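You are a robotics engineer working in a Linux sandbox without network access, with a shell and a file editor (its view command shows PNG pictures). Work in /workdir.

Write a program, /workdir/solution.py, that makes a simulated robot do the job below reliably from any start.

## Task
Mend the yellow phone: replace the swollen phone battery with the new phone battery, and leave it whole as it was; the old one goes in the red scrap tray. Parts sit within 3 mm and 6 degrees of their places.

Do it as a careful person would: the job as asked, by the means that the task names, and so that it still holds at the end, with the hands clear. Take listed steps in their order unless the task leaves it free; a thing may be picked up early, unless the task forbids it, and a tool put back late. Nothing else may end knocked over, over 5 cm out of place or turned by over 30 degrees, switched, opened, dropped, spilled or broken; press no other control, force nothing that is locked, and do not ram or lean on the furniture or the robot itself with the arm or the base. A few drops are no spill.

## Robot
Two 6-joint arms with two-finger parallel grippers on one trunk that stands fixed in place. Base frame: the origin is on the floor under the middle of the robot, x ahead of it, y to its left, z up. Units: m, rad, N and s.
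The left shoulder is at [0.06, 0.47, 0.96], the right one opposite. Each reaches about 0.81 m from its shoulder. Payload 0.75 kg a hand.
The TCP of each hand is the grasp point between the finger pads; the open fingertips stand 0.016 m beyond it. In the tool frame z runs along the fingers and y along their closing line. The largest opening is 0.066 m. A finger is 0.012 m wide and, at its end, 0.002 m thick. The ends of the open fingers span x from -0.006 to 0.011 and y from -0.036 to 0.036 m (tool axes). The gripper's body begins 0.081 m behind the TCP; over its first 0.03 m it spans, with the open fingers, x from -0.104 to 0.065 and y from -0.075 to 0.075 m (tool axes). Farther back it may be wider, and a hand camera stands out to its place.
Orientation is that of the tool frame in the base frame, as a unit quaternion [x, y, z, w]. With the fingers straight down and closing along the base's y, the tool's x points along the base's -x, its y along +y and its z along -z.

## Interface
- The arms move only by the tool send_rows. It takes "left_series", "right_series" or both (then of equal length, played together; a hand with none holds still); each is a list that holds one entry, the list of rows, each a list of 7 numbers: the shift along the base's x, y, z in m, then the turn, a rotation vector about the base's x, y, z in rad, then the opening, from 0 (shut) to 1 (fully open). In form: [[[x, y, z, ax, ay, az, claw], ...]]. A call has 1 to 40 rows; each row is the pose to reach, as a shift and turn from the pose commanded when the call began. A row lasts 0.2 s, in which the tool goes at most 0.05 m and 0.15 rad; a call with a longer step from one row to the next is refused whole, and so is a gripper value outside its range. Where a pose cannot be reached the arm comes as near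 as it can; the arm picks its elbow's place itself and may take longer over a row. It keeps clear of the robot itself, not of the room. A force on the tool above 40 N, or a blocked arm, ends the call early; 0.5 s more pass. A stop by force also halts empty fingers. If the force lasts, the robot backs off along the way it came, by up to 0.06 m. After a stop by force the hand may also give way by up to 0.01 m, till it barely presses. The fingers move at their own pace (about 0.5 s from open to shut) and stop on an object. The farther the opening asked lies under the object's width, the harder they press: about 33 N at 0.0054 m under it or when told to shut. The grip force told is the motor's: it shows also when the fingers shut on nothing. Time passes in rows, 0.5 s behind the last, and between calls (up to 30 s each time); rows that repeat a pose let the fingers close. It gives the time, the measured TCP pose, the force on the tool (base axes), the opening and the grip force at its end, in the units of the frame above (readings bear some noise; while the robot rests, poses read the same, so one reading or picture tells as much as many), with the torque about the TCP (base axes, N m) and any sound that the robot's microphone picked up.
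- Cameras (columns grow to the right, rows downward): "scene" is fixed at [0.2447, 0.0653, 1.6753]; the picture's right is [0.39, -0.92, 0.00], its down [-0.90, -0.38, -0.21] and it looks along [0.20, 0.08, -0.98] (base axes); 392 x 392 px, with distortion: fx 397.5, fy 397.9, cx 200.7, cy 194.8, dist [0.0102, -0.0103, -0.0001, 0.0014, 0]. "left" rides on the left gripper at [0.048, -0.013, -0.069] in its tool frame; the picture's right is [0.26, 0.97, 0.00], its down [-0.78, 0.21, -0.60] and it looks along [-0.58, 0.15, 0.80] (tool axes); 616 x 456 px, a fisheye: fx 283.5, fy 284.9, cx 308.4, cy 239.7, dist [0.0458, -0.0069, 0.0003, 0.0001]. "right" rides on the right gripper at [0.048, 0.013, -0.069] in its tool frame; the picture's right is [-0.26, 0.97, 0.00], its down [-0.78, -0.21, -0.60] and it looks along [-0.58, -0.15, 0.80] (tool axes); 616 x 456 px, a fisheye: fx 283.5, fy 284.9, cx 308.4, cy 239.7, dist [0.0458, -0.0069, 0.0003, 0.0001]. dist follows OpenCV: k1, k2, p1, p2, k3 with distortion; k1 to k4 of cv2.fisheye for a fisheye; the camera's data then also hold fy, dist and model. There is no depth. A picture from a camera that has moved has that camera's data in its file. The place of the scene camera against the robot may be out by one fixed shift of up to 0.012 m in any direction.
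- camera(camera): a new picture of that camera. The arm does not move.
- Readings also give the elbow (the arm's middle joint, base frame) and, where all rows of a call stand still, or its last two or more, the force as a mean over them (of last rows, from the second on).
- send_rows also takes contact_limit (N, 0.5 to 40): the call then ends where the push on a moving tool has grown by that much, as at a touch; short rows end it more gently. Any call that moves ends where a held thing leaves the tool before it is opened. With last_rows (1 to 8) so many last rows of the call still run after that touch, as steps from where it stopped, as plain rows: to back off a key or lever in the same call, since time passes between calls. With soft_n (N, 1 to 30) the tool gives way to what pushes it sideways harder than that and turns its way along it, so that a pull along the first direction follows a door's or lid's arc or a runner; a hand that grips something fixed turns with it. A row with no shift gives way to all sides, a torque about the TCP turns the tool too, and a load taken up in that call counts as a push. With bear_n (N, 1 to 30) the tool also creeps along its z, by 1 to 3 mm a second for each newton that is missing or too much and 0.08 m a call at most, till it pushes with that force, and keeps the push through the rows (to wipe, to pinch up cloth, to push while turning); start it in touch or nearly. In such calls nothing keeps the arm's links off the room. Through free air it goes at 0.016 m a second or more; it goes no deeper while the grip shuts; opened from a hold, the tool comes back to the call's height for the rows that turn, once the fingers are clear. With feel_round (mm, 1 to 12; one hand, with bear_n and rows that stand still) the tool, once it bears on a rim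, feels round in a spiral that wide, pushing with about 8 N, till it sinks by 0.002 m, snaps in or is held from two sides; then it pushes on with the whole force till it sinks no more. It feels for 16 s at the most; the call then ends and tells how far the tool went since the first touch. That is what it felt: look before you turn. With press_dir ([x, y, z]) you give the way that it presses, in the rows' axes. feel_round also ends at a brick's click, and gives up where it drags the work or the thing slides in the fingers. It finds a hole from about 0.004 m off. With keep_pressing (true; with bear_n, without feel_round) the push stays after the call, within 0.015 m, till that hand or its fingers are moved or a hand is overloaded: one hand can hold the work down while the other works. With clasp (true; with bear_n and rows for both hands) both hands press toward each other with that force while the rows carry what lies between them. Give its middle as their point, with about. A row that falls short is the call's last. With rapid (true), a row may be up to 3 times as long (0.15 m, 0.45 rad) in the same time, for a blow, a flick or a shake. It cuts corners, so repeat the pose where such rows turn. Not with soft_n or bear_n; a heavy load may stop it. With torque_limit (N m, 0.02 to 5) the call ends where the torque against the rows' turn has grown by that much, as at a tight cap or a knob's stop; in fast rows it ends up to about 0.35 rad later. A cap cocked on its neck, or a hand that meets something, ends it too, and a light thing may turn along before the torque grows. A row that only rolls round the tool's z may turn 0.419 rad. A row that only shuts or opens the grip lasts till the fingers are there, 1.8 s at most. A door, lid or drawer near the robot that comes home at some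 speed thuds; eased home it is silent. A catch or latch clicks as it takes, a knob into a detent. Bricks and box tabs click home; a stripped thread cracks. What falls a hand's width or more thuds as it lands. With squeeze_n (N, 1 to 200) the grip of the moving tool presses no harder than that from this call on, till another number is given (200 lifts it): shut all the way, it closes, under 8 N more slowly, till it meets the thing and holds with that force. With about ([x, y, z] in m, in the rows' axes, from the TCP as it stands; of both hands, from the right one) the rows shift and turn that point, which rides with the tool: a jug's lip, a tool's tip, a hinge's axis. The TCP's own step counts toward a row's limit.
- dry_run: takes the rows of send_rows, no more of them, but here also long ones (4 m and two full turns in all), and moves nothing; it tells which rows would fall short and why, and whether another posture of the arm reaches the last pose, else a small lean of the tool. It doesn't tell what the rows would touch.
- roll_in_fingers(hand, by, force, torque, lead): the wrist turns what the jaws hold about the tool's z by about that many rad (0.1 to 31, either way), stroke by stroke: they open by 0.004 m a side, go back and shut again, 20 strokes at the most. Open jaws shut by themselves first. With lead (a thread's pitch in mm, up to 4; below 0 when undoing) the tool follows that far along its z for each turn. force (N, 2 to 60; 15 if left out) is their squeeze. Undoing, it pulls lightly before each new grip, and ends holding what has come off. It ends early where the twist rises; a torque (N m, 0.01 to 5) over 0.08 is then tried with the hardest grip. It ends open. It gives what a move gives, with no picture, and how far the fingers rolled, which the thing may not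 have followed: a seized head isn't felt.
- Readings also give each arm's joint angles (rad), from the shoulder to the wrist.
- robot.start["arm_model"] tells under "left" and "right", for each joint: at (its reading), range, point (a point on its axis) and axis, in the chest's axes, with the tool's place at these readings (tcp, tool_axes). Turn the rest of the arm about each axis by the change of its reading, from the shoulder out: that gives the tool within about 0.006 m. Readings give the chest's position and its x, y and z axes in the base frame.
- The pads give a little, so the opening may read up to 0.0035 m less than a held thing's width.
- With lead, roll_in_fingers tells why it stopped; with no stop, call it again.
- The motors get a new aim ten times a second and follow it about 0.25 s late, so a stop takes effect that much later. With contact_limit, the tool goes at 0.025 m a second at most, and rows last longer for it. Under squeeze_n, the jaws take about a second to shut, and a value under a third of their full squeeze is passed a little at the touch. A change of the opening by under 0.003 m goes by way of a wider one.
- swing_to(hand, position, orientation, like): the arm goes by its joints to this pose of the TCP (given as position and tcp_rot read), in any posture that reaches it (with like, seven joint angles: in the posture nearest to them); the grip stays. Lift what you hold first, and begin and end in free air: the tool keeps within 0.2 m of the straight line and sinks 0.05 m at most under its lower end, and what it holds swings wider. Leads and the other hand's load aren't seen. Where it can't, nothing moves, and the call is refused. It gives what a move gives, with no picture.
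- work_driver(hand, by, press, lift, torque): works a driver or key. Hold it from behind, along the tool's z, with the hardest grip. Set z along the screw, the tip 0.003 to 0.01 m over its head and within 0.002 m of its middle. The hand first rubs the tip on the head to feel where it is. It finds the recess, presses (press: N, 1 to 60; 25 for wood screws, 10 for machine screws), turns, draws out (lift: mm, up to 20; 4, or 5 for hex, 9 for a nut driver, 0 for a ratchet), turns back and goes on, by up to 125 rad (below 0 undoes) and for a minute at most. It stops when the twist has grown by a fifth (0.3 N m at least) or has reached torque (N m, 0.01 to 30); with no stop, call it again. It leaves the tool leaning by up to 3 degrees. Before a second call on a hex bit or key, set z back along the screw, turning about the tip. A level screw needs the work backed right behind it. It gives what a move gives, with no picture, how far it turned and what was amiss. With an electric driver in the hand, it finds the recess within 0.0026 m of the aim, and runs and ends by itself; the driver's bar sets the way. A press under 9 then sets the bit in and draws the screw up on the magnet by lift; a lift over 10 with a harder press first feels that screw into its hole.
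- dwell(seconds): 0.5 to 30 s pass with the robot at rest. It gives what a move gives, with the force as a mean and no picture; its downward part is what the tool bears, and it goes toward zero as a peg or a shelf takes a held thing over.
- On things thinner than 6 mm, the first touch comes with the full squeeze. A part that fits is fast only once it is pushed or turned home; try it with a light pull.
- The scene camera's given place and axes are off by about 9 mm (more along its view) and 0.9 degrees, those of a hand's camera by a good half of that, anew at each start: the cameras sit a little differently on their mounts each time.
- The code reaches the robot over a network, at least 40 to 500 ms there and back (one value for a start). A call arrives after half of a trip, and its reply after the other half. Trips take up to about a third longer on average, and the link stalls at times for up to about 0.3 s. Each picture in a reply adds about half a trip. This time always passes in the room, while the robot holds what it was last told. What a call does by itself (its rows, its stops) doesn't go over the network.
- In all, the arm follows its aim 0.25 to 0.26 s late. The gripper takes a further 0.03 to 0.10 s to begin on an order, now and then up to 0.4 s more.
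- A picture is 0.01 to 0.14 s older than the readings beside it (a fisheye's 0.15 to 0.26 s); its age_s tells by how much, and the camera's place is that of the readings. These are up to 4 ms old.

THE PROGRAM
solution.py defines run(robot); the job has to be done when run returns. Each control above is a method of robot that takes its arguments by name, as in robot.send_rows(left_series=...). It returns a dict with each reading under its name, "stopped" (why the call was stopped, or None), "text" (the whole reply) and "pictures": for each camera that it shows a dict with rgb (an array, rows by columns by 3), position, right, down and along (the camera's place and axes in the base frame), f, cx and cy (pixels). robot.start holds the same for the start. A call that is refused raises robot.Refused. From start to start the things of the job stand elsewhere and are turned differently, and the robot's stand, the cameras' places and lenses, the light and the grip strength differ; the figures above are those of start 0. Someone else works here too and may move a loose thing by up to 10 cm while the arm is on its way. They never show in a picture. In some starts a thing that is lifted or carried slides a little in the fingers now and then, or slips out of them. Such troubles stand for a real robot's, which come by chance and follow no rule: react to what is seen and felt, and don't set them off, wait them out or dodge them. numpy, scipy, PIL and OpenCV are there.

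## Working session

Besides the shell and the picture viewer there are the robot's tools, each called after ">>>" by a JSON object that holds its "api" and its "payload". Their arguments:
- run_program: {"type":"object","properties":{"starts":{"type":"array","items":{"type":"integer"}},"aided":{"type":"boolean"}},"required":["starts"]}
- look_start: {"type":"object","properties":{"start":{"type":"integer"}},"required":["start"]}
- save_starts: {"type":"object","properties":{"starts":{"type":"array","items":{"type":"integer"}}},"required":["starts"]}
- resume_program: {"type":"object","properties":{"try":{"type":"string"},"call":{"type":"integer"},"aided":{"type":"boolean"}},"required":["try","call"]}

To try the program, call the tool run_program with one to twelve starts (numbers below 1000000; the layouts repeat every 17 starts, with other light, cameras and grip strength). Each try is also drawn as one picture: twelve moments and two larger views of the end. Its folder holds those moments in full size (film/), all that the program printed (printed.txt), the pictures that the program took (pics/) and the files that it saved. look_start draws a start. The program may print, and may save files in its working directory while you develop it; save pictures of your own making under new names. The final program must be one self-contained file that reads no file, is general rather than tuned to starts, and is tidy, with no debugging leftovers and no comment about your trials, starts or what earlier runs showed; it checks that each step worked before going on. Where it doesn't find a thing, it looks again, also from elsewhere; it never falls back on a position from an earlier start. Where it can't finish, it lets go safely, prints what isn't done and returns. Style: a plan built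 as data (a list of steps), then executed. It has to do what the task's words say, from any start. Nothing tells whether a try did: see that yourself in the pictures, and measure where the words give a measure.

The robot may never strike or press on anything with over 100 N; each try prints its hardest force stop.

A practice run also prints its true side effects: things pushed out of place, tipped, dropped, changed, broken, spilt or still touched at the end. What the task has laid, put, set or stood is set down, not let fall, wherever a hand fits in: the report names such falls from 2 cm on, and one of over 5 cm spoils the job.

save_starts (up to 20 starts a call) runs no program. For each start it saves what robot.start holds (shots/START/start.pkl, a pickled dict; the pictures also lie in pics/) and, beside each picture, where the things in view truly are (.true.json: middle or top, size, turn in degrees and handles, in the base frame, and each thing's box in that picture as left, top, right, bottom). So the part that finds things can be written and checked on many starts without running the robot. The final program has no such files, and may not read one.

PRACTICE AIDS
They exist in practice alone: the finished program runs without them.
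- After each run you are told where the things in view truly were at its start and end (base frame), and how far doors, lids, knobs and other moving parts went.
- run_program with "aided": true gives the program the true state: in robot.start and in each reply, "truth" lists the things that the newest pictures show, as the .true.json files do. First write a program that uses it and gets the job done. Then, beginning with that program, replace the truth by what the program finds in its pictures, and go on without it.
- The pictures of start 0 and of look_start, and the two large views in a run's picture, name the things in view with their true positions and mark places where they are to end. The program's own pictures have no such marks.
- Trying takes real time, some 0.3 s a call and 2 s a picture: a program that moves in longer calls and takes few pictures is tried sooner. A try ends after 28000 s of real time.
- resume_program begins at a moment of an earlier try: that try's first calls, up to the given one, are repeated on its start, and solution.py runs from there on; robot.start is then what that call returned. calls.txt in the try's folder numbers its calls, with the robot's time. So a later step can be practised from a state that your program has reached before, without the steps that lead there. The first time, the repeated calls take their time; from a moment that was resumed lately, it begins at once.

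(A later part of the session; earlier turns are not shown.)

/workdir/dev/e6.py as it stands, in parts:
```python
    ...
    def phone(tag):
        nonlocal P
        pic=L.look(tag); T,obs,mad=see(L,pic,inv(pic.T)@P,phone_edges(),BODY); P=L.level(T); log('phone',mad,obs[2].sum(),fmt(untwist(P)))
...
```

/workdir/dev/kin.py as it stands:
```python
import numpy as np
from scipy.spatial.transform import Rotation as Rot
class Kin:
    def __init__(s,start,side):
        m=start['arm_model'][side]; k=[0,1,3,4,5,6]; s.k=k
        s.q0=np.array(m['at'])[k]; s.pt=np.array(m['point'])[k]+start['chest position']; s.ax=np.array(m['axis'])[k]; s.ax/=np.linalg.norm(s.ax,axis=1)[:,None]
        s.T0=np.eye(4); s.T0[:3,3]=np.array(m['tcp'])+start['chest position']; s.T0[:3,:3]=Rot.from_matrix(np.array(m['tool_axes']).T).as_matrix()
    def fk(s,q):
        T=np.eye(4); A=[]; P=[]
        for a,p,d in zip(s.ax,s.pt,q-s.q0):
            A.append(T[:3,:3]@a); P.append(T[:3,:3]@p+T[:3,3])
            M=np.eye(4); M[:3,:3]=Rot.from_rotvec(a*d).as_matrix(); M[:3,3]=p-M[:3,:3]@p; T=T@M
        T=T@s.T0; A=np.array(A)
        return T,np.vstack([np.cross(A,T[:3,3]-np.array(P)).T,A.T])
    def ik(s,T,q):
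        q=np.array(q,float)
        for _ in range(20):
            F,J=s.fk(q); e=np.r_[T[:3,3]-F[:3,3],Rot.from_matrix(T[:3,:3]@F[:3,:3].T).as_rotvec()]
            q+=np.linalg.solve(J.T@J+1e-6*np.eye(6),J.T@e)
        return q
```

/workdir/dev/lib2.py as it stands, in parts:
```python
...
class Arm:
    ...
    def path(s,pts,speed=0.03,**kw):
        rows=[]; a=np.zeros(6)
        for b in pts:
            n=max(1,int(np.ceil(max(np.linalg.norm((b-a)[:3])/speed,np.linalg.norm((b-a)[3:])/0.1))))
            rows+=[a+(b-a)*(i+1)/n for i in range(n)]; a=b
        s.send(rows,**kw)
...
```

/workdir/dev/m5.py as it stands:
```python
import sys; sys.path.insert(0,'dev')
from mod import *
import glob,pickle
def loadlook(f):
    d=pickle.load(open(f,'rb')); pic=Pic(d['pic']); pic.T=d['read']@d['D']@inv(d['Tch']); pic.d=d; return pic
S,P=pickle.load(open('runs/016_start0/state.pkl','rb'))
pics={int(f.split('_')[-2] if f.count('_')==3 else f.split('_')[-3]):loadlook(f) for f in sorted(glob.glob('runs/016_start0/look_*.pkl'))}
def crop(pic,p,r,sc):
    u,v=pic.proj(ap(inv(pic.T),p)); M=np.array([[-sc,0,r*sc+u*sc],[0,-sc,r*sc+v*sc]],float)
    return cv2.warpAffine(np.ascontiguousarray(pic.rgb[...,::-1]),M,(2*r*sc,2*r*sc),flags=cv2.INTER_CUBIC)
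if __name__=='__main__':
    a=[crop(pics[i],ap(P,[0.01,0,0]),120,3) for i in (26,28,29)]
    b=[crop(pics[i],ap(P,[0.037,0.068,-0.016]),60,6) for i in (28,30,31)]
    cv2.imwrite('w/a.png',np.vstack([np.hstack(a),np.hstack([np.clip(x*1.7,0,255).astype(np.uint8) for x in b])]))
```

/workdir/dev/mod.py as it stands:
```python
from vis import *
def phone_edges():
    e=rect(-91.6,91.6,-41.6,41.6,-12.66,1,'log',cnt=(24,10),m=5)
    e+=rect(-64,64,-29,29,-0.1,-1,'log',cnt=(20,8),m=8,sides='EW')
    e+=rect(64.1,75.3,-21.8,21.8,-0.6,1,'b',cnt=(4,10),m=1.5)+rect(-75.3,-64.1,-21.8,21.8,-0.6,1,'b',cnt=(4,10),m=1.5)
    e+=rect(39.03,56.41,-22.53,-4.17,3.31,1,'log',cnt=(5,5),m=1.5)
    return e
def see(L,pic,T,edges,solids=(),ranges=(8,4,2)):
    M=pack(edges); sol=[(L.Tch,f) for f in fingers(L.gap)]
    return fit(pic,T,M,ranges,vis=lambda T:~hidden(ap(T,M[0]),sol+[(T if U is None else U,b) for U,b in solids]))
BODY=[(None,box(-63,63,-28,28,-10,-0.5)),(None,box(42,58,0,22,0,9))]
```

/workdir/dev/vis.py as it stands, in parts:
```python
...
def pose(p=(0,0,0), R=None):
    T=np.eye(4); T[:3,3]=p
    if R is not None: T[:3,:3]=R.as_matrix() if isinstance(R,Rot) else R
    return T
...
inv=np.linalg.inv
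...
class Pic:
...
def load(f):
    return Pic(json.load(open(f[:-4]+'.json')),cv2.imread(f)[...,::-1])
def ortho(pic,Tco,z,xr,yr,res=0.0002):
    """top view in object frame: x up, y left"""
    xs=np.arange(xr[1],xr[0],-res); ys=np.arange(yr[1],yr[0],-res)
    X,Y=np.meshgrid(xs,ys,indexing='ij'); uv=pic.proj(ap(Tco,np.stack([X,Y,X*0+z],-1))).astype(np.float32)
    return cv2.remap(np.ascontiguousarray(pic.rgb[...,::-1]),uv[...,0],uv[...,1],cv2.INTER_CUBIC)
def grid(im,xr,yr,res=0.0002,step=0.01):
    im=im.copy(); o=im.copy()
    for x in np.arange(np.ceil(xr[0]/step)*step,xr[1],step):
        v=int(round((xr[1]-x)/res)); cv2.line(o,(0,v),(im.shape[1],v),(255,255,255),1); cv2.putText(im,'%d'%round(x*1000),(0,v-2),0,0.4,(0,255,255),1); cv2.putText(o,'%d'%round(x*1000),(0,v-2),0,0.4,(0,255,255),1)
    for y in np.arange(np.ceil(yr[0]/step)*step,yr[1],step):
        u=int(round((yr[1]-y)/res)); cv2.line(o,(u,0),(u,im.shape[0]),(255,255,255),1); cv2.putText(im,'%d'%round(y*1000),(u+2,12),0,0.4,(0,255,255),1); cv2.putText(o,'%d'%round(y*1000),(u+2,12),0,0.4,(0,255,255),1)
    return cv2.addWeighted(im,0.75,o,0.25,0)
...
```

```bash
cd /workdir; cat > dev/m6.py <<'EOF'
import sys; sys.path.insert(0,'dev')
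from m5 import *
from lib1 import nominal
import json
class LL: pass
out=[]
xr=(-0.05,0.04); yr=(-0.03,0.03)
for i,z in ((17,0.007),(19,0.007),(26,0.002)):
    pic=pics[i]; L=LL(); L.Tch=pic.d['Tch']; L.gap=pic.d['gap']
    T,obs,mad=see(L,pic,inv(pic.T)@P,phone_edges(),BODY); print(mad)
    out.append(grid(ortho(pic,T,z,xr,yr,0.000125),xr,yr,0.000125))
st=pickle.load(open('shots/0/start.pkl','rb'))
pic=Pic(st['pictures']['right']); T=inv(pic.T)@pose((0.376,0.052,0.782),Rot.from_euler('z',6,degrees=True))
out.append(ortho(pic,T,0,(-0.045,0.045),(-0.04,0.04),0.000125)[:len(out[0])])
cv2.imwrite('w/a.png',np.hstack(out))
import glob
for s in range(17):
    t=json.load(open(glob.glob('shots/%d/pics/*scene.true.json'%s)[0])); t=t if isinstance(t,list) else t.get('things',t)
    d={}
    for f in glob.glob('shots/%d/pics/*.true.json'%s):
        t=json.load(open(f)); t=t if isinstance(t,list) else t.get('things',t)
        for a in t:
            if 'centre' in a: d[a['name']]=a
    print(s,[(k.split()[-1],d[k]['centre'][:2],d[k].get('yaw')) for k in ('phone back cover','new phone battery','red scrap tray','phone repair leaflet') if k in d],d.get('phone repair leaflet',{}).get('size'))
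EOF
python dev/m6.py
```

```text
0.1368000445936771
0.11367791426786615
0.1557051381565839
0 [('cover', [0.495, 0.188], -90.0), ('battery', [0.376, 0.052], -84.0), ('tray', [0.544, 0.072], -80.0), ('leaflet', [0.724, 0.233], -90.0)] [0.42, 0.193, 0.265]
1 [('cover', [0.495, 0.138], -90.0), ('battery', [0.403, 0.015], -116.0), ('tray', [0.545, 0.008], -90.0), ('leaflet', [0.736, 0.227], -96.0)] [0.42, 0.193, 0.265]
2 [('cover', [0.495, 0.138], -90.0), ('battery', [0.377, -0.011], -87.0), ('tray', [0.541, 0.004], -93.0)] None
3 [('cover', [0.495, 0.138], -90.0), ('battery', [0.377, 0.029], -91.0), ('tray', [0.548, 0.031], -78.0), ('leaflet', [0.739, 0.201], -88.0)] [0.42, 0.193, 0.265]
4 [('cover', [0.495, 0.138], -90.0), ('battery', [0.386, -0.003], -101.0), ('tray', [0.525, 0.007], -90.0)] None
5 [('cover', [0.545, 0.188], -90.0), ('battery', [0.435, 0.058], -92.0), ('tray', [0.585, 0.057], -84.0)] None
6 [('cover', [0.495, 0.138], -90.0), ('battery', [0.408, -0.015], -79.0), ('tray', [0.54, 0.009], -91.0), ('leaflet', [0.753, 0.214], -94.0)] [0.42, 0.193, 0.265]
7 [('cover', [0.495, 0.138], -90.0), ('battery', [0.402, 0.023], -96.0), ('tray', [0.534, 0.015], -97.0), ('leaflet', [0.728, 0.162], -92.0)] [0.42, 0.193, 0.265]
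8 [('cover', [0.495, 0.138], -90.0), ('battery', [0.376, -0.011], -75.0), ('tray', [0.536, 0.004], -100.0), ('leaflet', [0.728, 0.256], -92.0)] [0.42, 0.193, 0.265]
9 [('cover', [0.495, 0.238], -90.0), ('battery', [0.347, 0.188], -74.0), ('tray', [0.526, 0.119], -89.0), ('leaflet', [0.743, 0.266], -84.0)] [0.42, 0.193, 0.265]
10 [('cover', [0.495, 0.138], -90.0), ('battery', [0.408, 0.034], -77.0), ('tray', [0.55, 0.029], -89.0)] None
11 [('cover', [0.495, 0.138], -90.0), ('battery', [0.385, 0.041], -110.0), ('tray', [0.529, 0.005], -91.0), ('leaflet', [0.723, 0.24], -91.0)] [0.42, 0.193, 0.265]
12 [('cover', [0.495, 0.138], -90.0), ('battery', [0.402, -0.012], -83.0), ('tray', [0.528, 0.031], -88.0)] None
13 [('cover', [0.495, 0.138], -90.0), ('battery', [0.366, 0.018], -128.0), ('tray', [0.563, 0.017], -76.0), ('leaflet', [0.764, 0.172], -90.0)] [0.42, 0.193, 0.265]
14 [('cover', [0.495, 0.138], -90.0), ('battery', [0.412, 0.044], -113.0), ('tray', [0.546, 0.013], -87.0)] None
15 [('cover', [0.495, 0.138], -90.0), ('battery', [0.347, 0.071], -72.0), ('tray', [0.541, 0.027], -92.0)] None
16 [('cover', [0.495, 0.138], -90.0), ('battery', [0.404, 0.029], -93.0), ('tray', [0.54, 0.033], -107.0)] None
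```

View /workdir/w/a.png

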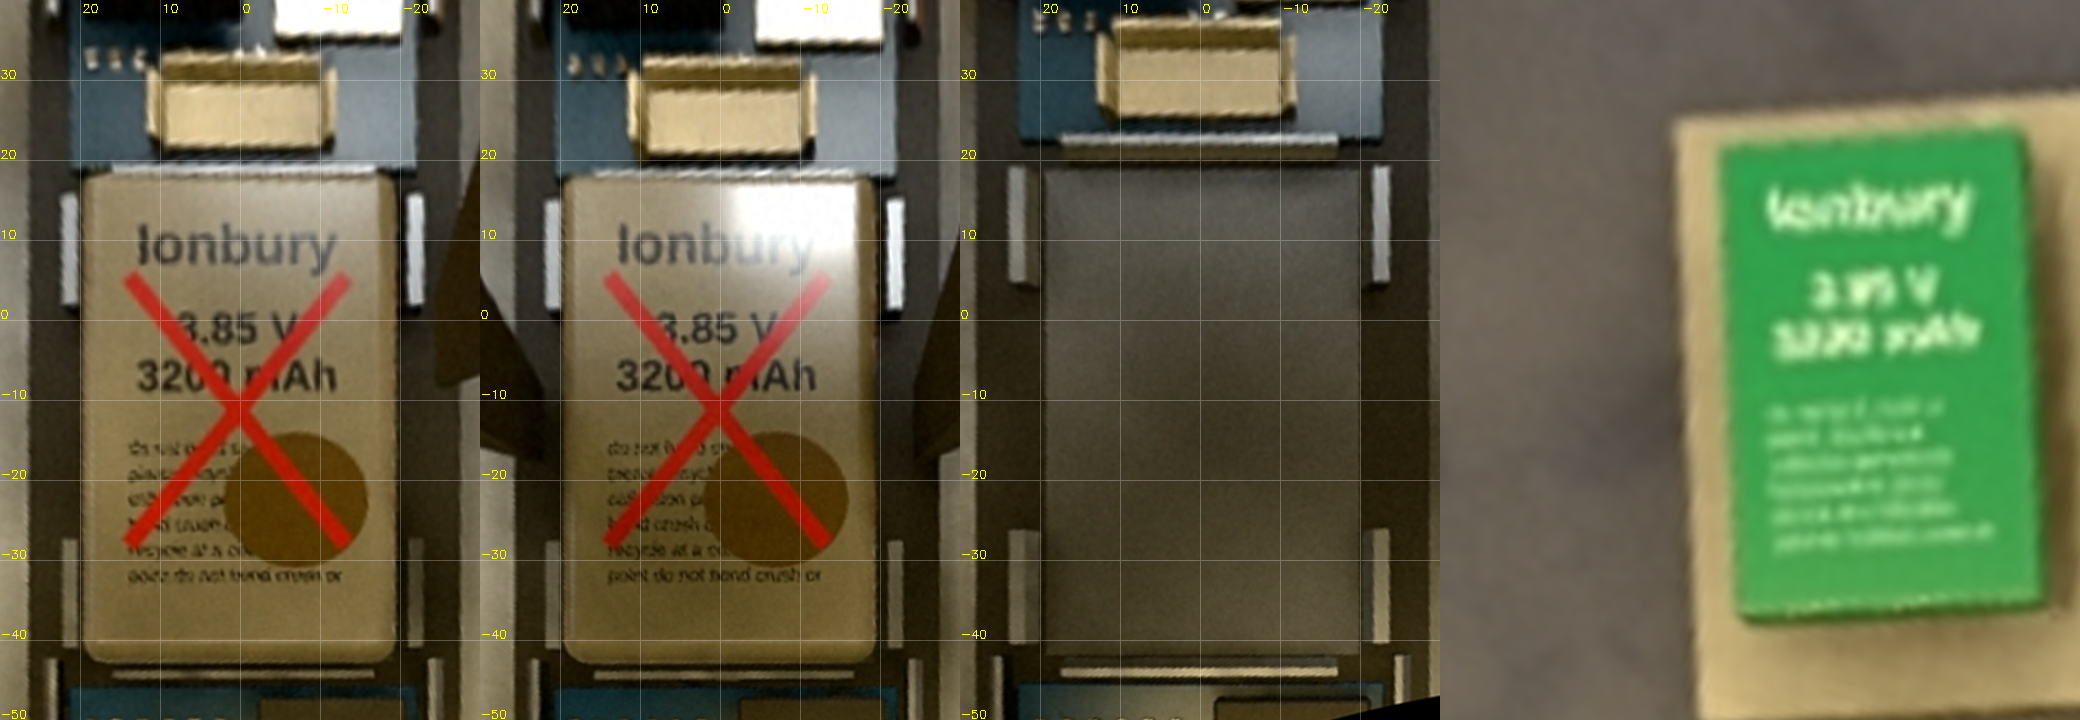

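```bash
mkdir -p /workdir/src; cd /workdir/src; cat > a_geometry.py <<'EOF'
"""Replace the swollen battery of the yellow phone.

The left hand does the work and finds everything with its own camera, by fitting
edge models of the things to the pictures. Lengths are in mm, angles in rad
unless a name says degrees; a pose is a 4 x 4 matrix.
"""
from dataclasses import dataclass

import cv2
import numpy as np
from numpy.linalg import inv, norm
from scipy.ndimage import map_coordinates
from scipy.spatial.transform import Rotation

UP = np.array([0.0, 0.0, 1.0])
TABLE = 760.0


class Setback(Exception):
    """An attempt failed; another one may succeed."""


class GiveUp(Exception):
    """The job cannot be finished."""


# ---------------------------------------------------------------- poses

def pose(x=0.0, y=0.0, z=0.0, yaw=0.0, pitch=0.0, roll=0.0):
    """A pose from a position and angles in degrees."""
    return frame((x, y, z), Rotation.from_euler("ZYX", [yaw, pitch, roll], degrees=True).as_matrix())


def frame(position, axes):
    result = np.eye(4)
    result[:3, :3], result[:3, 3] = axes, position
    return result


def twist(vector):
    return frame(vector[:3], Rotation.from_rotvec(vector[3:]).as_matrix())


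def apply(transform, points):
    return np.asarray(points) @ transform[:3, :3].T + transform[:3, 3]


def difference(goal, now):
    """The shift and the rotation vector, in base axes, that lead from now to goal."""
    turn = Rotation.from_matrix(goal[:3, :3] @ now[:3, :3].T).as_rotvec()
    return np.r_[goal[:3, 3] - now[:3, 3], turn]


def raised(place, by):
    return pose(z=by) @ place


def heading(place):
    return np.degrees(np.arctan2(place[1, 0], place[0, 0]))


def slant(place):
    return np.degrees(np.arccos(np.clip(place[2, 2], -1, 1)))


def levelled(place):
    return pose(*place[:3, 3], yaw=heading(place))


EOF
cat > b_models.py <<'EOF'
# ---------------------------------------------------------------- shapes

# An edge point: where it is, the way the edge runs, the way in which the picture's
# channel falls, that channel, and whether it is the top or the foot of a side wall.
EDGE = np.dtype([("at", float, 3), ("along", float, 3), ("fall", float, 3), ("channel", "U6"), ("wall", "U4")])


def line(start, end, fall, channel, count, wall=""):
    start, end = np.array(start, float), np.array(end, float)
    along = (end - start) / norm(end - start)
    return [(start + (end - start) * (i + 0.5) / count, along, fall, channel, wall) for i in range(count)]


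def rectangle(xs, ys, z, channel, counts, sign=1, corner=1.5, wall=""):
    """Edges of a patch that stands out in the channel (sign 1) or lacks it (sign -1)."""
    (x0, x1), (y0, y1), edges = xs, ys, []
    for y, way in ((y0, -sign), (y1, sign)):
        edges += line((x0 + corner, y, z), (x1 - corner, y, z), (0, way, 0), channel, counts[0], wall)
    for x, way in ((x0, -sign), (x1, sign)):
        edges += line((x, y0 + corner, z), (x, y1 - corner, z), (way, 0, 0), channel, counts[1], wall)
    return edges


def outline(length, width, z, channel, counts, **details):
    return rectangle((-length / 2, length / 2), (-width / 2, width / 2), z, channel, counts, **details)


def ellipse(a, b, z, channel, count, sign=1):
    edges = []
    for angle in (np.arange(count) + 0.5) * 2 * np.pi / count:
        along = np.array([-a * np.sin(angle), b * np.cos(angle), 0])
        along /= norm(along)
        edges.append(((a * np.cos(angle), b * np.sin(angle), z), along, sign * np.cross(along, UP), channel, ""))
    return edges


def stroke(start, end, width, channel, count):
    across = np.cross(np.subtract(end, start), UP)
    across /= norm(across)
    return [edge for way in (across, -across)
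            for edge in line(start + way * width / 2, end + way * width / 2, way, channel, count)]


def box(xs, ys, zs):
    """A solid as rows (normal, offset) of the planes that bound it."""
    return np.c_[np.vstack([-np.eye(3), np.eye(3)]), [-xs[0], -ys[0], -zs[0], xs[1], ys[1], zs[1]]]


def finger_solids(gap, margin=1.2):
    """The two tapered fingers in the hand frame, whose origin lies between the tips."""
    return [np.array([[0, 0, 1, margin], [1, 0, 0.205, 4.74 + margin], [-1, 0, 0.361, 4.74 + margin],
                      [0, -side, -0.1, margin - gap / 2], [0, side, 0.436, gap / 2 + 2.15 + margin]])
            for side in (-1, 1)]


def finger_edges(gap):
    edges = []
    for side in (-1, 1):
        y = side * (gap / 2 + 0.06)
        edges += line((-4.74, y, 0), (-26.75, y + side * 6.1, -61), (1, side, 0), "light", 16)
        edges += line((-3.5, y, 0), (3.5, y, 0), (0, side, -1), "light", 6)
        edges += line((4.74, y + side * 2.15, 0), (14.16, y + side * 22.2, -46), (-1, -side, 0), "light", 16)
    return np.array(edges, EDGE)


@dataclass(eq=False)
class Thing:
    """Its origin is the middle of its top; x points to the phone's camera end."""
    name: str
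    size: tuple
    edges: list
    seat: float = 0.0       # x of its place in the phone
    floor: float = 0.0      # height of its underside above the phone's deck
    grip: tuple = (0, 0)    # x of the grasp, and how far the tips reach below the top
    guided: float = 0.0     # below this height over its place it has no room sideways
    push: float = 0.0       # force that takes it home, N
    clicks: bool = False
    lolls: float = 0.0      # pitch in degrees at which it lies on a table

    def __post_init__(self):
        self.edges = np.array(self.edges, EDGE)
        self.length, self.width, self.height = self.size
        self.home = pose(self.seat, 0, self.floor + self.height)
        self.solid = box((-self.length / 2 - 1, self.length / 2 + 1), (-self.width / 2 - 1, self.width / 2 + 1),
                         (-self.height, 0.5))


PHONE = Thing("phone", (183.2, 83.2, 20), (
    outline(183.2, 83.2, -12.66, "light", (24, 10), corner=5)
    + line((-56, 29, 0), (56, 29, 0), (0, -1, 0), "light", 20)
    + line((-56, -29, 0), (56, -29, 0), (0, 1, 0), "light", 20)
    + rectangle((64.1, 75.3), (-21.8, 21.8), -0.6, "blue", (4, 10))
    + rectangle((-75.3, -64.1), (-21.8, 21.8), -0.6, "blue", (4, 10))
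    + rectangle((39.03, 56.41), (-22.53, -4.17), 3.31, "light", (5, 5))))
PHONE_SOLIDS = [box((-63, 63), (-28, 28), (-10, -0.5)), box((42, 58), (0, 22), (0, 9))]

COVER = Thing("back cover", (128, 58, 15), (
    outline(128, 58, 0, "yellow", (26, 12), corner=6.5, wall="top")
    + [edge for x in -5.64 - 8.06 * np.arange(6)
       for edge in rectangle((x - 1.21, x + 1.21), (-18.13, 18.13), 0, "yellow", (0, 5), sign=-1)]
    + rectangle((41.47, 58.82), (-2.35, 23.79), 0, "yellow", (5, 6), sign=-1)),
    grip=(0, 9), guided=12, push=30, clicks=True)

COIL = Thing("charging coil plate", (30, 49, 9), (
    outline(29.85, 49, 0, "light", (8, 10))
    + ellipse(13.22, 17.81, 0.2, "red", 24) + ellipse(6.4, 8.64, 0.2, "red", 12, sign=-1)),
    seat=-11, grip=(0, 5.5), guided=8, push=12)

CONNECTOR = Thing("battery connector", (21, 24, 8), (
    outline(21, 24.1, 0, "red", (8, 8), wall="top")
    + rectangle((0.16, 10.55), (-7.13, 7.13), 0.6, "red", (4, 6), sign=-1)[:14]),
    seat=22, floor=3, grip=(5, 4.5), guided=5, push=30, clicks=True, lolls=-17)

OLD_BATTERY = Thing("swollen battery", (62, 40, 7), (
    outline(61, 39, -0.7, "light", (10, 6), corner=4, wall="top")
    + [edge for x in (-1, 1) for y in (-1, 1)
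       for edge in stroke((3.3 * x, 2.75 * y, 0), (16 * x, 13.3 * y, 0), 2.3, "red", 5)]),
    seat=-11, grip=(0, 4.5))

NEW_BATTERY = Thing("new battery", (62, 40, 7), (
    outline(62, 40, 0, "green", (16, 12), corner=3, wall="top")
    + outline(62, 40, -7, "green", (16, 12), corner=3, wall="foot")),
    seat=-11, grip=(0, 4.5), guided=5, push=15)

TRAY = Thing("scrap tray", (115, 92, 28), (
    outline(115, 92, 0, "red", (20, 16), corner=12, wall="top")
    + outline(110, 87, -28, "red", (20, 16), corner=12, wall="foot")))


EOF
cat > c_vision.py <<'EOF'
# ---------------------------------------------------------------- vision

CHANNELS = {"yellow": (0.5, 0.5, -1), "green": (-0.5, 1, -0.5), "red": (1, -0.5, -0.5), "blue": (-1, 0, 1)}


@dataclass
class Match:
    place: np.ndarray
    shown: float    # share of the model's edge points that are in plain view
    agree: float    # share of those at which the picture has that edge

    @property
    def good(self):
        return self.shown > 0.45 and self.agree > 0.65


class View:
    """A picture of the hand's fisheye camera, with the camera's pose and what may block its sight."""

    def __init__(self, picture, camera, solids=()):
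        self.rgb = np.asarray(picture["rgb"], np.float32)
        self.focal = np.array([picture["f"], picture["fy"]])
        self.centre = np.array([picture["cx"], picture["cy"]])
        self.lens = np.r_[np.asarray(picture["dist"])[::-1], 1]
        self.camera, self.solids, self.channels = camera, list(solids), {}

    def channel(self, name):
        if name not in self.channels:
            if name == "light":
                values = 60 * np.log(self.rgb.mean(axis=2) + 12)
            else:
                values = self.rgb @ np.float32(CHANNELS[name])
            self.channels[name] = cv2.GaussianBlur(values, (0, 0), 0.8)
        return self.channels[name]

    def sample(self, name, pixels):
        return map_coordinates(self.channel(name), [pixels[..., 1], pixels[..., 0]], order=1, mode="nearest")

    def project(self, points):
        local = apply(inv(self.camera), points)
        radius = np.hypot(local[..., 0], local[..., 1]) + 1e-9
        angle = np.arctan2(radius, local[..., 2])
        return local[..., :2] * (angle * np.polyval(self.lens, angle ** 2) / radius)[..., None] * self.focal + self.centre

    def in_sight(self, points, solids=()):
        """Which points lie in the picture with no solid before them."""
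        pixels = self.project(points)
        clear = np.all((pixels > 4) & (pixels < np.array(self.rgb.shape[1::-1]) - 5), axis=1)
        clear &= norm(pixels - self.centre, axis=1) < 0.5 * self.rgb.shape[1]
        rays = points - self.camera[:3, 3]
        short_of_point = 1 - 1 / norm(rays, axis=1)
        for place, planes in [*self.solids, *solids]:
            normals = planes[:, :3] @ place[:3, :3].T
            rate = rays @ normals.T + 1e-9
            crossing = (planes[:, 3] + normals @ (place[:3, 3] - self.camera[:3, 3])) / rate
            enters = np.where(rate < 0, crossing, 0).max(axis=1)
            leaves = np.where(rate > 0, crossing, np.inf).min(axis=1)
            clear &= (enters > leaves) | (enters > short_of_point)
        return clear

    def distinct(self, edges, place):
        """Leaves out the edges of walls that face away or are seen too flatly to tell top from foot."""
        sight = apply(inv(place), self.camera[:3, 3]) - edges["at"]
        facing = (sight * edges["fall"]).sum(axis=1) / norm(sight, axis=1)
        return (edges["wall"] == "") | (facing > 0.2) | ((edges["wall"] == "top") & (facing < 0.03))

    def trace(self, edges, place, reach):
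        """Looks across each edge point for the picture's edge: its pixel, the normal, and whether there is one."""
        pixels = self.project(apply(place, edges["at"]))
        along = self.project(apply(place, edges["at"] + 0.1 * edges["along"])) - pixels
        along /= norm(along, axis=1, keepdims=True)
        normals = np.c_[-along[:, 1], along[:, 0]]
        falls = self.project(apply(place, edges["at"] + 0.1 * edges["fall"])) - pixels
        normals *= np.sign((falls * normals).sum(axis=1, keepdims=True))
        offsets = np.arange(-reach - 1, reach + 1.1, 0.5)
        profiles = np.zeros((len(edges), len(offsets)))
        for name in set(edges["channel"]):
            own = edges["channel"] == name
            across = pixels[own, None] + normals[own, None] * offsets[:, None]
            profiles[own] = np.mean([self.sample(name, across + k * along[own, None]) for k in (-1, 0, 1)], axis=0)
        drop = profiles[:, :-2] - profiles[:, 2:]
        before, middle, after = drop[:, :-2], drop[:, 1:-1], drop[:, 2:]
        peaks = np.where((middle >= before) & (middle > after) & (middle > 3), middle, 0)
        offsets = offsets[2:-2]
        best = np.arange(len(edges)), (peaks * np.exp(-0.5 * (offsets / reach) ** 2)).argmax(axis=1)
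        bend = np.minimum(before[best] - 2 * middle[best] + after[best], -1e-6)
        found = peaks[best] > 0
        shift = np.where(found, offsets[best[1]] + 0.25 * (before[best] - after[best]) / bend, 0)
        return pixels + normals * shift[:, None], normals, found

    def refine(self, edges, guess, spread, solids=(), reaches=(6, 4, 2, 2)):
        """Fits a pose to the picture. The spread tells how far off the guess may be, in mm and degrees."""
        scale = np.r_[spread[:3], np.radians(spread[3:])]
        state = np.zeros(6)
        for reach in reaches:
            place = guess @ twist(state * scale)
            usable = edges[self.distinct(edges, place)]
            shown = usable[self.in_sight(apply(place, usable["at"]), solids)]
            if len(shown) < 8:
                return Match(guess, 0.0, 0.0)
            pixels, normals, found = self.trace(shown, place, reach)

            def misses(trial):
                points = apply(guess @ twist(trial * scale), shown["at"])
                return ((self.project(points) - pixels) * normals).sum(axis=1)

            for _ in range(4):
                miss = misses(state)
                slopes = np.array([misses(state + 1e-3 * axis) - miss for axis in np.eye(6)]) * 1e3
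                weighted = slopes * found / (1 + (miss / max(0.4, reach / 5)) ** 2)
                state -= np.linalg.solve(weighted @ slopes.T + 0.5 * np.eye(6), weighted @ miss + 0.5 * state)
        agree = np.mean(found & (abs(misses(state)) < 1))
        return Match(guess @ twist(state * scale), len(shown) / len(usable), agree)

    def slopes_on_plane(self, name, middle, cells, cell):
        """The channel's direction of rise over a level square, nought where it is flat or unseen."""
        steps = np.arange(-cells, cells + 1) * cell
        points = middle + np.stack(np.meshgrid(steps, steps, [0.0], indexing="ij"), axis=-1).reshape(-1, 3)
        shape = len(steps), len(steps)
        values = cv2.GaussianBlur(self.sample(name, self.project(points)).reshape(shape), (0, 0), 0.8)
        slopes = np.array(np.gradient(values))
        return slopes / np.hypot(norm(slopes, axis=0), 4) * self.in_sight(points).reshape(shape)

    def scan(self, edges, guess, radius, yaws, cell=1.5):
        """The most likely poses within a radius of the guess, at its height and turned by one of the yaws."""
        cells = int(radius / cell)
        rim = int(norm(edges["at"], axis=1).max() / cell) + 2
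        size, planes = 2 * cells + 1, {}
        best, best_yaw = np.zeros((size, size), np.float32), np.zeros((size, size))
        for yaw in yaws:
            axes = pose(yaw=yaw)[:3, :3] @ guess[:3, :3]
            usable = edges[(edges["wall"] != "foot") | self.distinct(edges, frame(guess[:3, 3], axes))]
            score = np.zeros_like(best)
            for at, fall, name in zip(usable["at"] @ axes.T, usable["fall"] @ axes.T, usable["channel"]):
                key = name, 4 * round(at[2] / 4)
                if key not in planes:
                    planes[key] = self.slopes_on_plane(name, guess[:3, 3] + key[1] * UP, cells + rim, cell)
                i, j = rim + np.rint(at[:2] / cell).astype(int)
                window = planes[key][:, i:i + size, j:j + size]
                score -= window[0] * float(fall[0]) + window[1] * float(fall[1])
            score /= len(usable)
            best_yaw[score > best] = yaw
            best = np.maximum(best, score)
        places = []
        while len(places) < 3 and best.max() > 0.2:
            i, j = np.unravel_index(best.argmax(), best.shape)
            shift = np.array([i - cells, j - cells, 0]) * cell
            places.append(frame(guess[:3, 3] + shift, pose(yaw=best_yaw[i, j])[:3, :3] @ guess[:3, :3]))
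            best[max(i - 6, 0):i + 7, max(j - 6, 0):j + 7] = 0
        return places

    def search(self, thing, guess, radius, turn, solids=()):
        """The best match of a thing within a radius and so many degrees of the guess, or None."""
        step = min(10, 250 / thing.length)
        yaws = np.arange(-int(turn / step), int(turn / step) + 1) * step
        matches = [self.refine(thing.edges, place, (4, 4, 5, 3, 3, 5), solids)
                   for place in self.scan(thing.edges, guess, radius, yaws)]
        return max((match for match in matches if match.good), key=lambda match: match.agree, default=None)


EOF
cat > /workdir/dev/t1.py <<'EOF'
import sys,pickle,glob,time
exec(''.join(open('/workdir/src/'+f).read() for f in ('a_geometry.py','b_models.py','c_vision.py')))
def mm(T): T=T.copy(); T[:3,3]*=1000; return T
def old_view(f):
    d=pickle.load(open(f,'rb')); H=mm(d['read']@d['D'])@pose(z=16); C=mm(d['read']@d['D']@inv(d['Tch']))
    v=View(d['pic'],C,[(H,s) for s in finger_solids(d['gap']*1000)]); v.truth=d['truth']; return v
NAMES={'back cover':'phone back cover','charging coil plate':'charging coil plate','battery connector':'battery connector','swollen battery':'swollen phone battery','new battery':'new phone battery','scrap tray':'red scrap tray'}
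def true_pose(truth,th):
    for t in truth:
        if t['name']==NAMES[th.name] and 'centre' in t:
            c=np.array(t['centre'])*1000; return pose(*c,yaw=t['yaw']+90,pitch=-t['tilt'] if th.lolls else 0)@pose(z=th.height/2)
def show(T): return '%s %s'%(T[:3,3].round(1),Rotation.from_matrix(T[:3,:3]).as_euler('ZYX',degrees=True).round(1))
def draw(v,items,sc=2):
    im=cv2.resize(np.ascontiguousarray(v.rgb[...,::-1]).astype(np.uint8),None,fx=sc,fy=sc,interpolation=cv2.INTER_CUBIC)
    for edges,T,sol in items:
        e=edges[v.distinct(edges,T)]; e=e[v.in_sight(apply(T,e['at']),sol)]
        if not len(e): continue
        px,n,f=v.trace(e,T,2); p=v.project(apply(T,e['at']))
        for a,b,k,ok in zip(p,px,n,f):
            cv2.circle(im,tuple(int(round(((x+0.5)*sc-0.5)*16)) for x in a),20,(255,0,255) if not ok else (255,255,255) if abs((a-b)@k)<1 else (255,255,0),-1,cv2.LINE_AA,4)
    return cv2.rotate(im,cv2.ROTATE_180)
if __name__=='__main__':
    for f in sorted(glob.glob('runs/016_start0/look_*.pkl'))[::3]+sorted(glob.glob('runs/009_start0/look_*in.pkl'))[:1]:
        v=old_view(f); out=[]
        for th in (COVER,COIL,CONNECTOR,OLD_BATTERY,NEW_BATTERY,TRAY):
            T=true_pose(v.truth,th)
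            if T is None: continue
            t=time.time(); c=v.scan(th.edges,pose(20,-30)@T,100,np.arange(-20,21,4)); ms=[v.refine(th.edges,p,(4,4,5,3,3,5)) for p in c]
            out.append('%s:'%th.name[:9]+' '.join('%.0f/%.2f/%.2f'%(norm(m.place[:3,3]-T[:3,3]),m.shown,m.agree) for m in ms))
        print(f[21:-4],' | '.join(out),'%.2f'%(time.time()-t))
EOF
cd /workdir; python dev/t1.py
```

```text
01_coil_far back cove:5/0.66/1.00 11/0.71/0.67 13/0.66/0.71 | charging :3/1.00/1.00 95/0.82/0.24 15/1.00/0.28 | battery c:4/1.00/0.85 32/1.00/0.22 23/1.00/0.47 | swollen b:12/1.00/0.26 28/1.00/0.21 21/1.00/0.35 | new batte:82/0.56/0.28 82/0.40/0.41 81/0.49/0.34 | scrap tra:3/0.00/0.00 43/0.64/0.12 11/0.31/0.21 0.10
04_coil_shut back cove:5/0.66/1.00 11/0.61/0.75 17/0.65/0.60 | charging :4/0.86/0.87 14/0.97/0.26 59/1.00/0.42 | battery c:4/1.00/0.91 33/1.00/0.32 24/1.00/0.39 | swollen b:50/1.00/0.25 19/1.00/0.28 49/0.98/0.33 | new batte:82/0.40/0.38 83/0.46/0.18 83/0.33/0.17 | scrap tra:42/0.57/0.15 5/0.00/0.00 26/0.40/0.16 0.09
07_coil_open back cove:4/0.88/0.98 14/0.79/0.58 21/0.93/0.62 | charging :3/1.00/0.89 91/0.76/0.44 85/0.94/0.25 | battery c:2/0.41/0.58 38/1.00/0.30 42/1.00/0.21 | swollen b:56/1.00/0.24 59/1.00/0.24 91/1.00/0.17 | new batte: | scrap tra:74/0.00/0.00 0.08
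10_connector_near back cove:5/0.78/1.00 22/0.74/0.70 14/0.77/0.62 | charging :117/0.78/0.23 136/1.00/0.24 107/1.00/0.22 | battery c:4/1.00/0.85 22/1.00/0.16 44/0.80/0.11 | swollen b:4/0.89/0.89 10/0.75/0.35 26/0.95/0.42 | new batte: | scrap tra:40/0.43/0.68 20/0.36/0.76 8/0.33/0.90 0.09
13_connector_held back cove:5/0.85/1.00 19/0.75/0.65 14/0.84/0.64 | charging :117/1.00/0.19 100/0.54/0.21 107/1.00/0.26 | battery c:3/0.78/0.97 97/1.00/0.28 43/0.83/0.13 | swollen b:3/0.93/0.90 10/0.83/0.32 25/0.89/0.42 | new batte:85/0.00/0.00 90/0.26/0.42 | scrap tra:43/0.50/0.57 17/0.39/0.86 42/0.51/0.19 0.09
16_connector_left back cove:4/0.64/0.97 20/0.61/0.79 20/0.53/0.73 | charging :121/1.00/0.22 107/1.00/0.32 110/0.76/0.27 | battery c:3/1.00/1.00 81/0.95/0.25 98/1.00/0.35 | swollen b:3/0.38/0.93 20/0.81/0.36 51/0.67/0.23 | new batte: | scrap tra: 0.07
19_swollen_pre back cove:5/0.64/1.00 11/0.60/0.76 16/0.65/0.60 | charging :118/1.00/0.39 102/1.00/0.35 88/0.96/0.29 | battery c:69/1.00/0.26 54/1.00/0.33 92/1.00/0.11 | swollen b:3/1.00/0.94 43/1.00/0.26 28/1.00/0.25 | new batte:82/0.39/0.39 83/0.44/0.25 81/0.28/0.40 | scrap tra:42/0.57/0.20 6/0.00/0.00 26/0.40/0.28 0.09
22_swollen_down back cove:3/0.78/1.00 3/0.83/0.74 13/0.72/0.56 | charging :2/0.86/0.98 104/0.90/0.31 73/0.76/0.22 | battery c:100/0.89/0.37 73/1.00/0.30 54/0.89/0.35 | swollen b:4/0.89/0.86 94/0.99/0.37 84/0.51/0.35 | new batte: | scrap tra: 0.06
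25_view back cove:5/0.72/1.00 19/0.90/0.50 11/0.72/0.68 | charging :83/1.00/0.21 97/1.00/0.31 105/0.99/0.24 | battery c:66/1.00/0.33 5/0.37/1.00 93/1.00/0.32 | swollen b:89/1.00/0.35 86/1.00/0.35 147/1.00/0.17 | new batte:81/0.51/0.32 81/0.44/0.38 84/0.33/0.46 | scrap tra:4/0.30/0.96 19/0.28/0.38 8/0.26/0.95 0.09
28_view back cove:123/0.74/0.29 | charging :72/0.75/0.31 150/1.00/0.32 129/1.00/0.21 | battery c:7/1.00/0.98 90/0.89/0.26 26/1.00/0.28 | swollen b: | new batte:96/1.00/0.00 103/1.00/0.00 74/0.90/0.04 | scrap tra:31/0.96/0.56 17/0.98/0.57 10/0.96/0.95 0.09
31_view back cove:4/0.55/0.89 28/0.66/0.64 6/0.54/0.56 | charging :118/0.94/0.19 109/0.61/0.23 135/1.00/0.18 | battery c:3/1.00/1.00 80/1.00/0.22 51/1.00/0.17 | swollen b: | new batte: | scrap tra: 0.07
34_view back cove:4/0.97/1.00 20/0.95/0.50 20/0.99/0.55 | charging :2/0.90/1.00 77/1.00/0.19 118/1.00/0.22 | battery c:3/0.52/1.00 43/1.00/0.42 83/1.00/0.45 | swollen b:4/1.00/0.90 9/0.97/0.31 69/1.00/0.35 | new batte: | scrap tra: 0.06
03_in back cove:5/0.75/1.00 11/0.88/0.60 10/0.73/0.69 | charging :3/1.00/1.00 14/1.00/0.24 79/1.00/0.35 | battery c:4/1.00/1.00 94/1.00/0.13 29/1.00/0.18 | swollen b:15/1.00/0.32 63/1.00/0.31 58/1.00/0.21 | new batte:81/0.61/0.27 87/0.44/0.38 83/0.54/0.31 | scrap tra:4/0.37/1.00 18/0.57/0.62 8/0.33/0.92 0.08
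```

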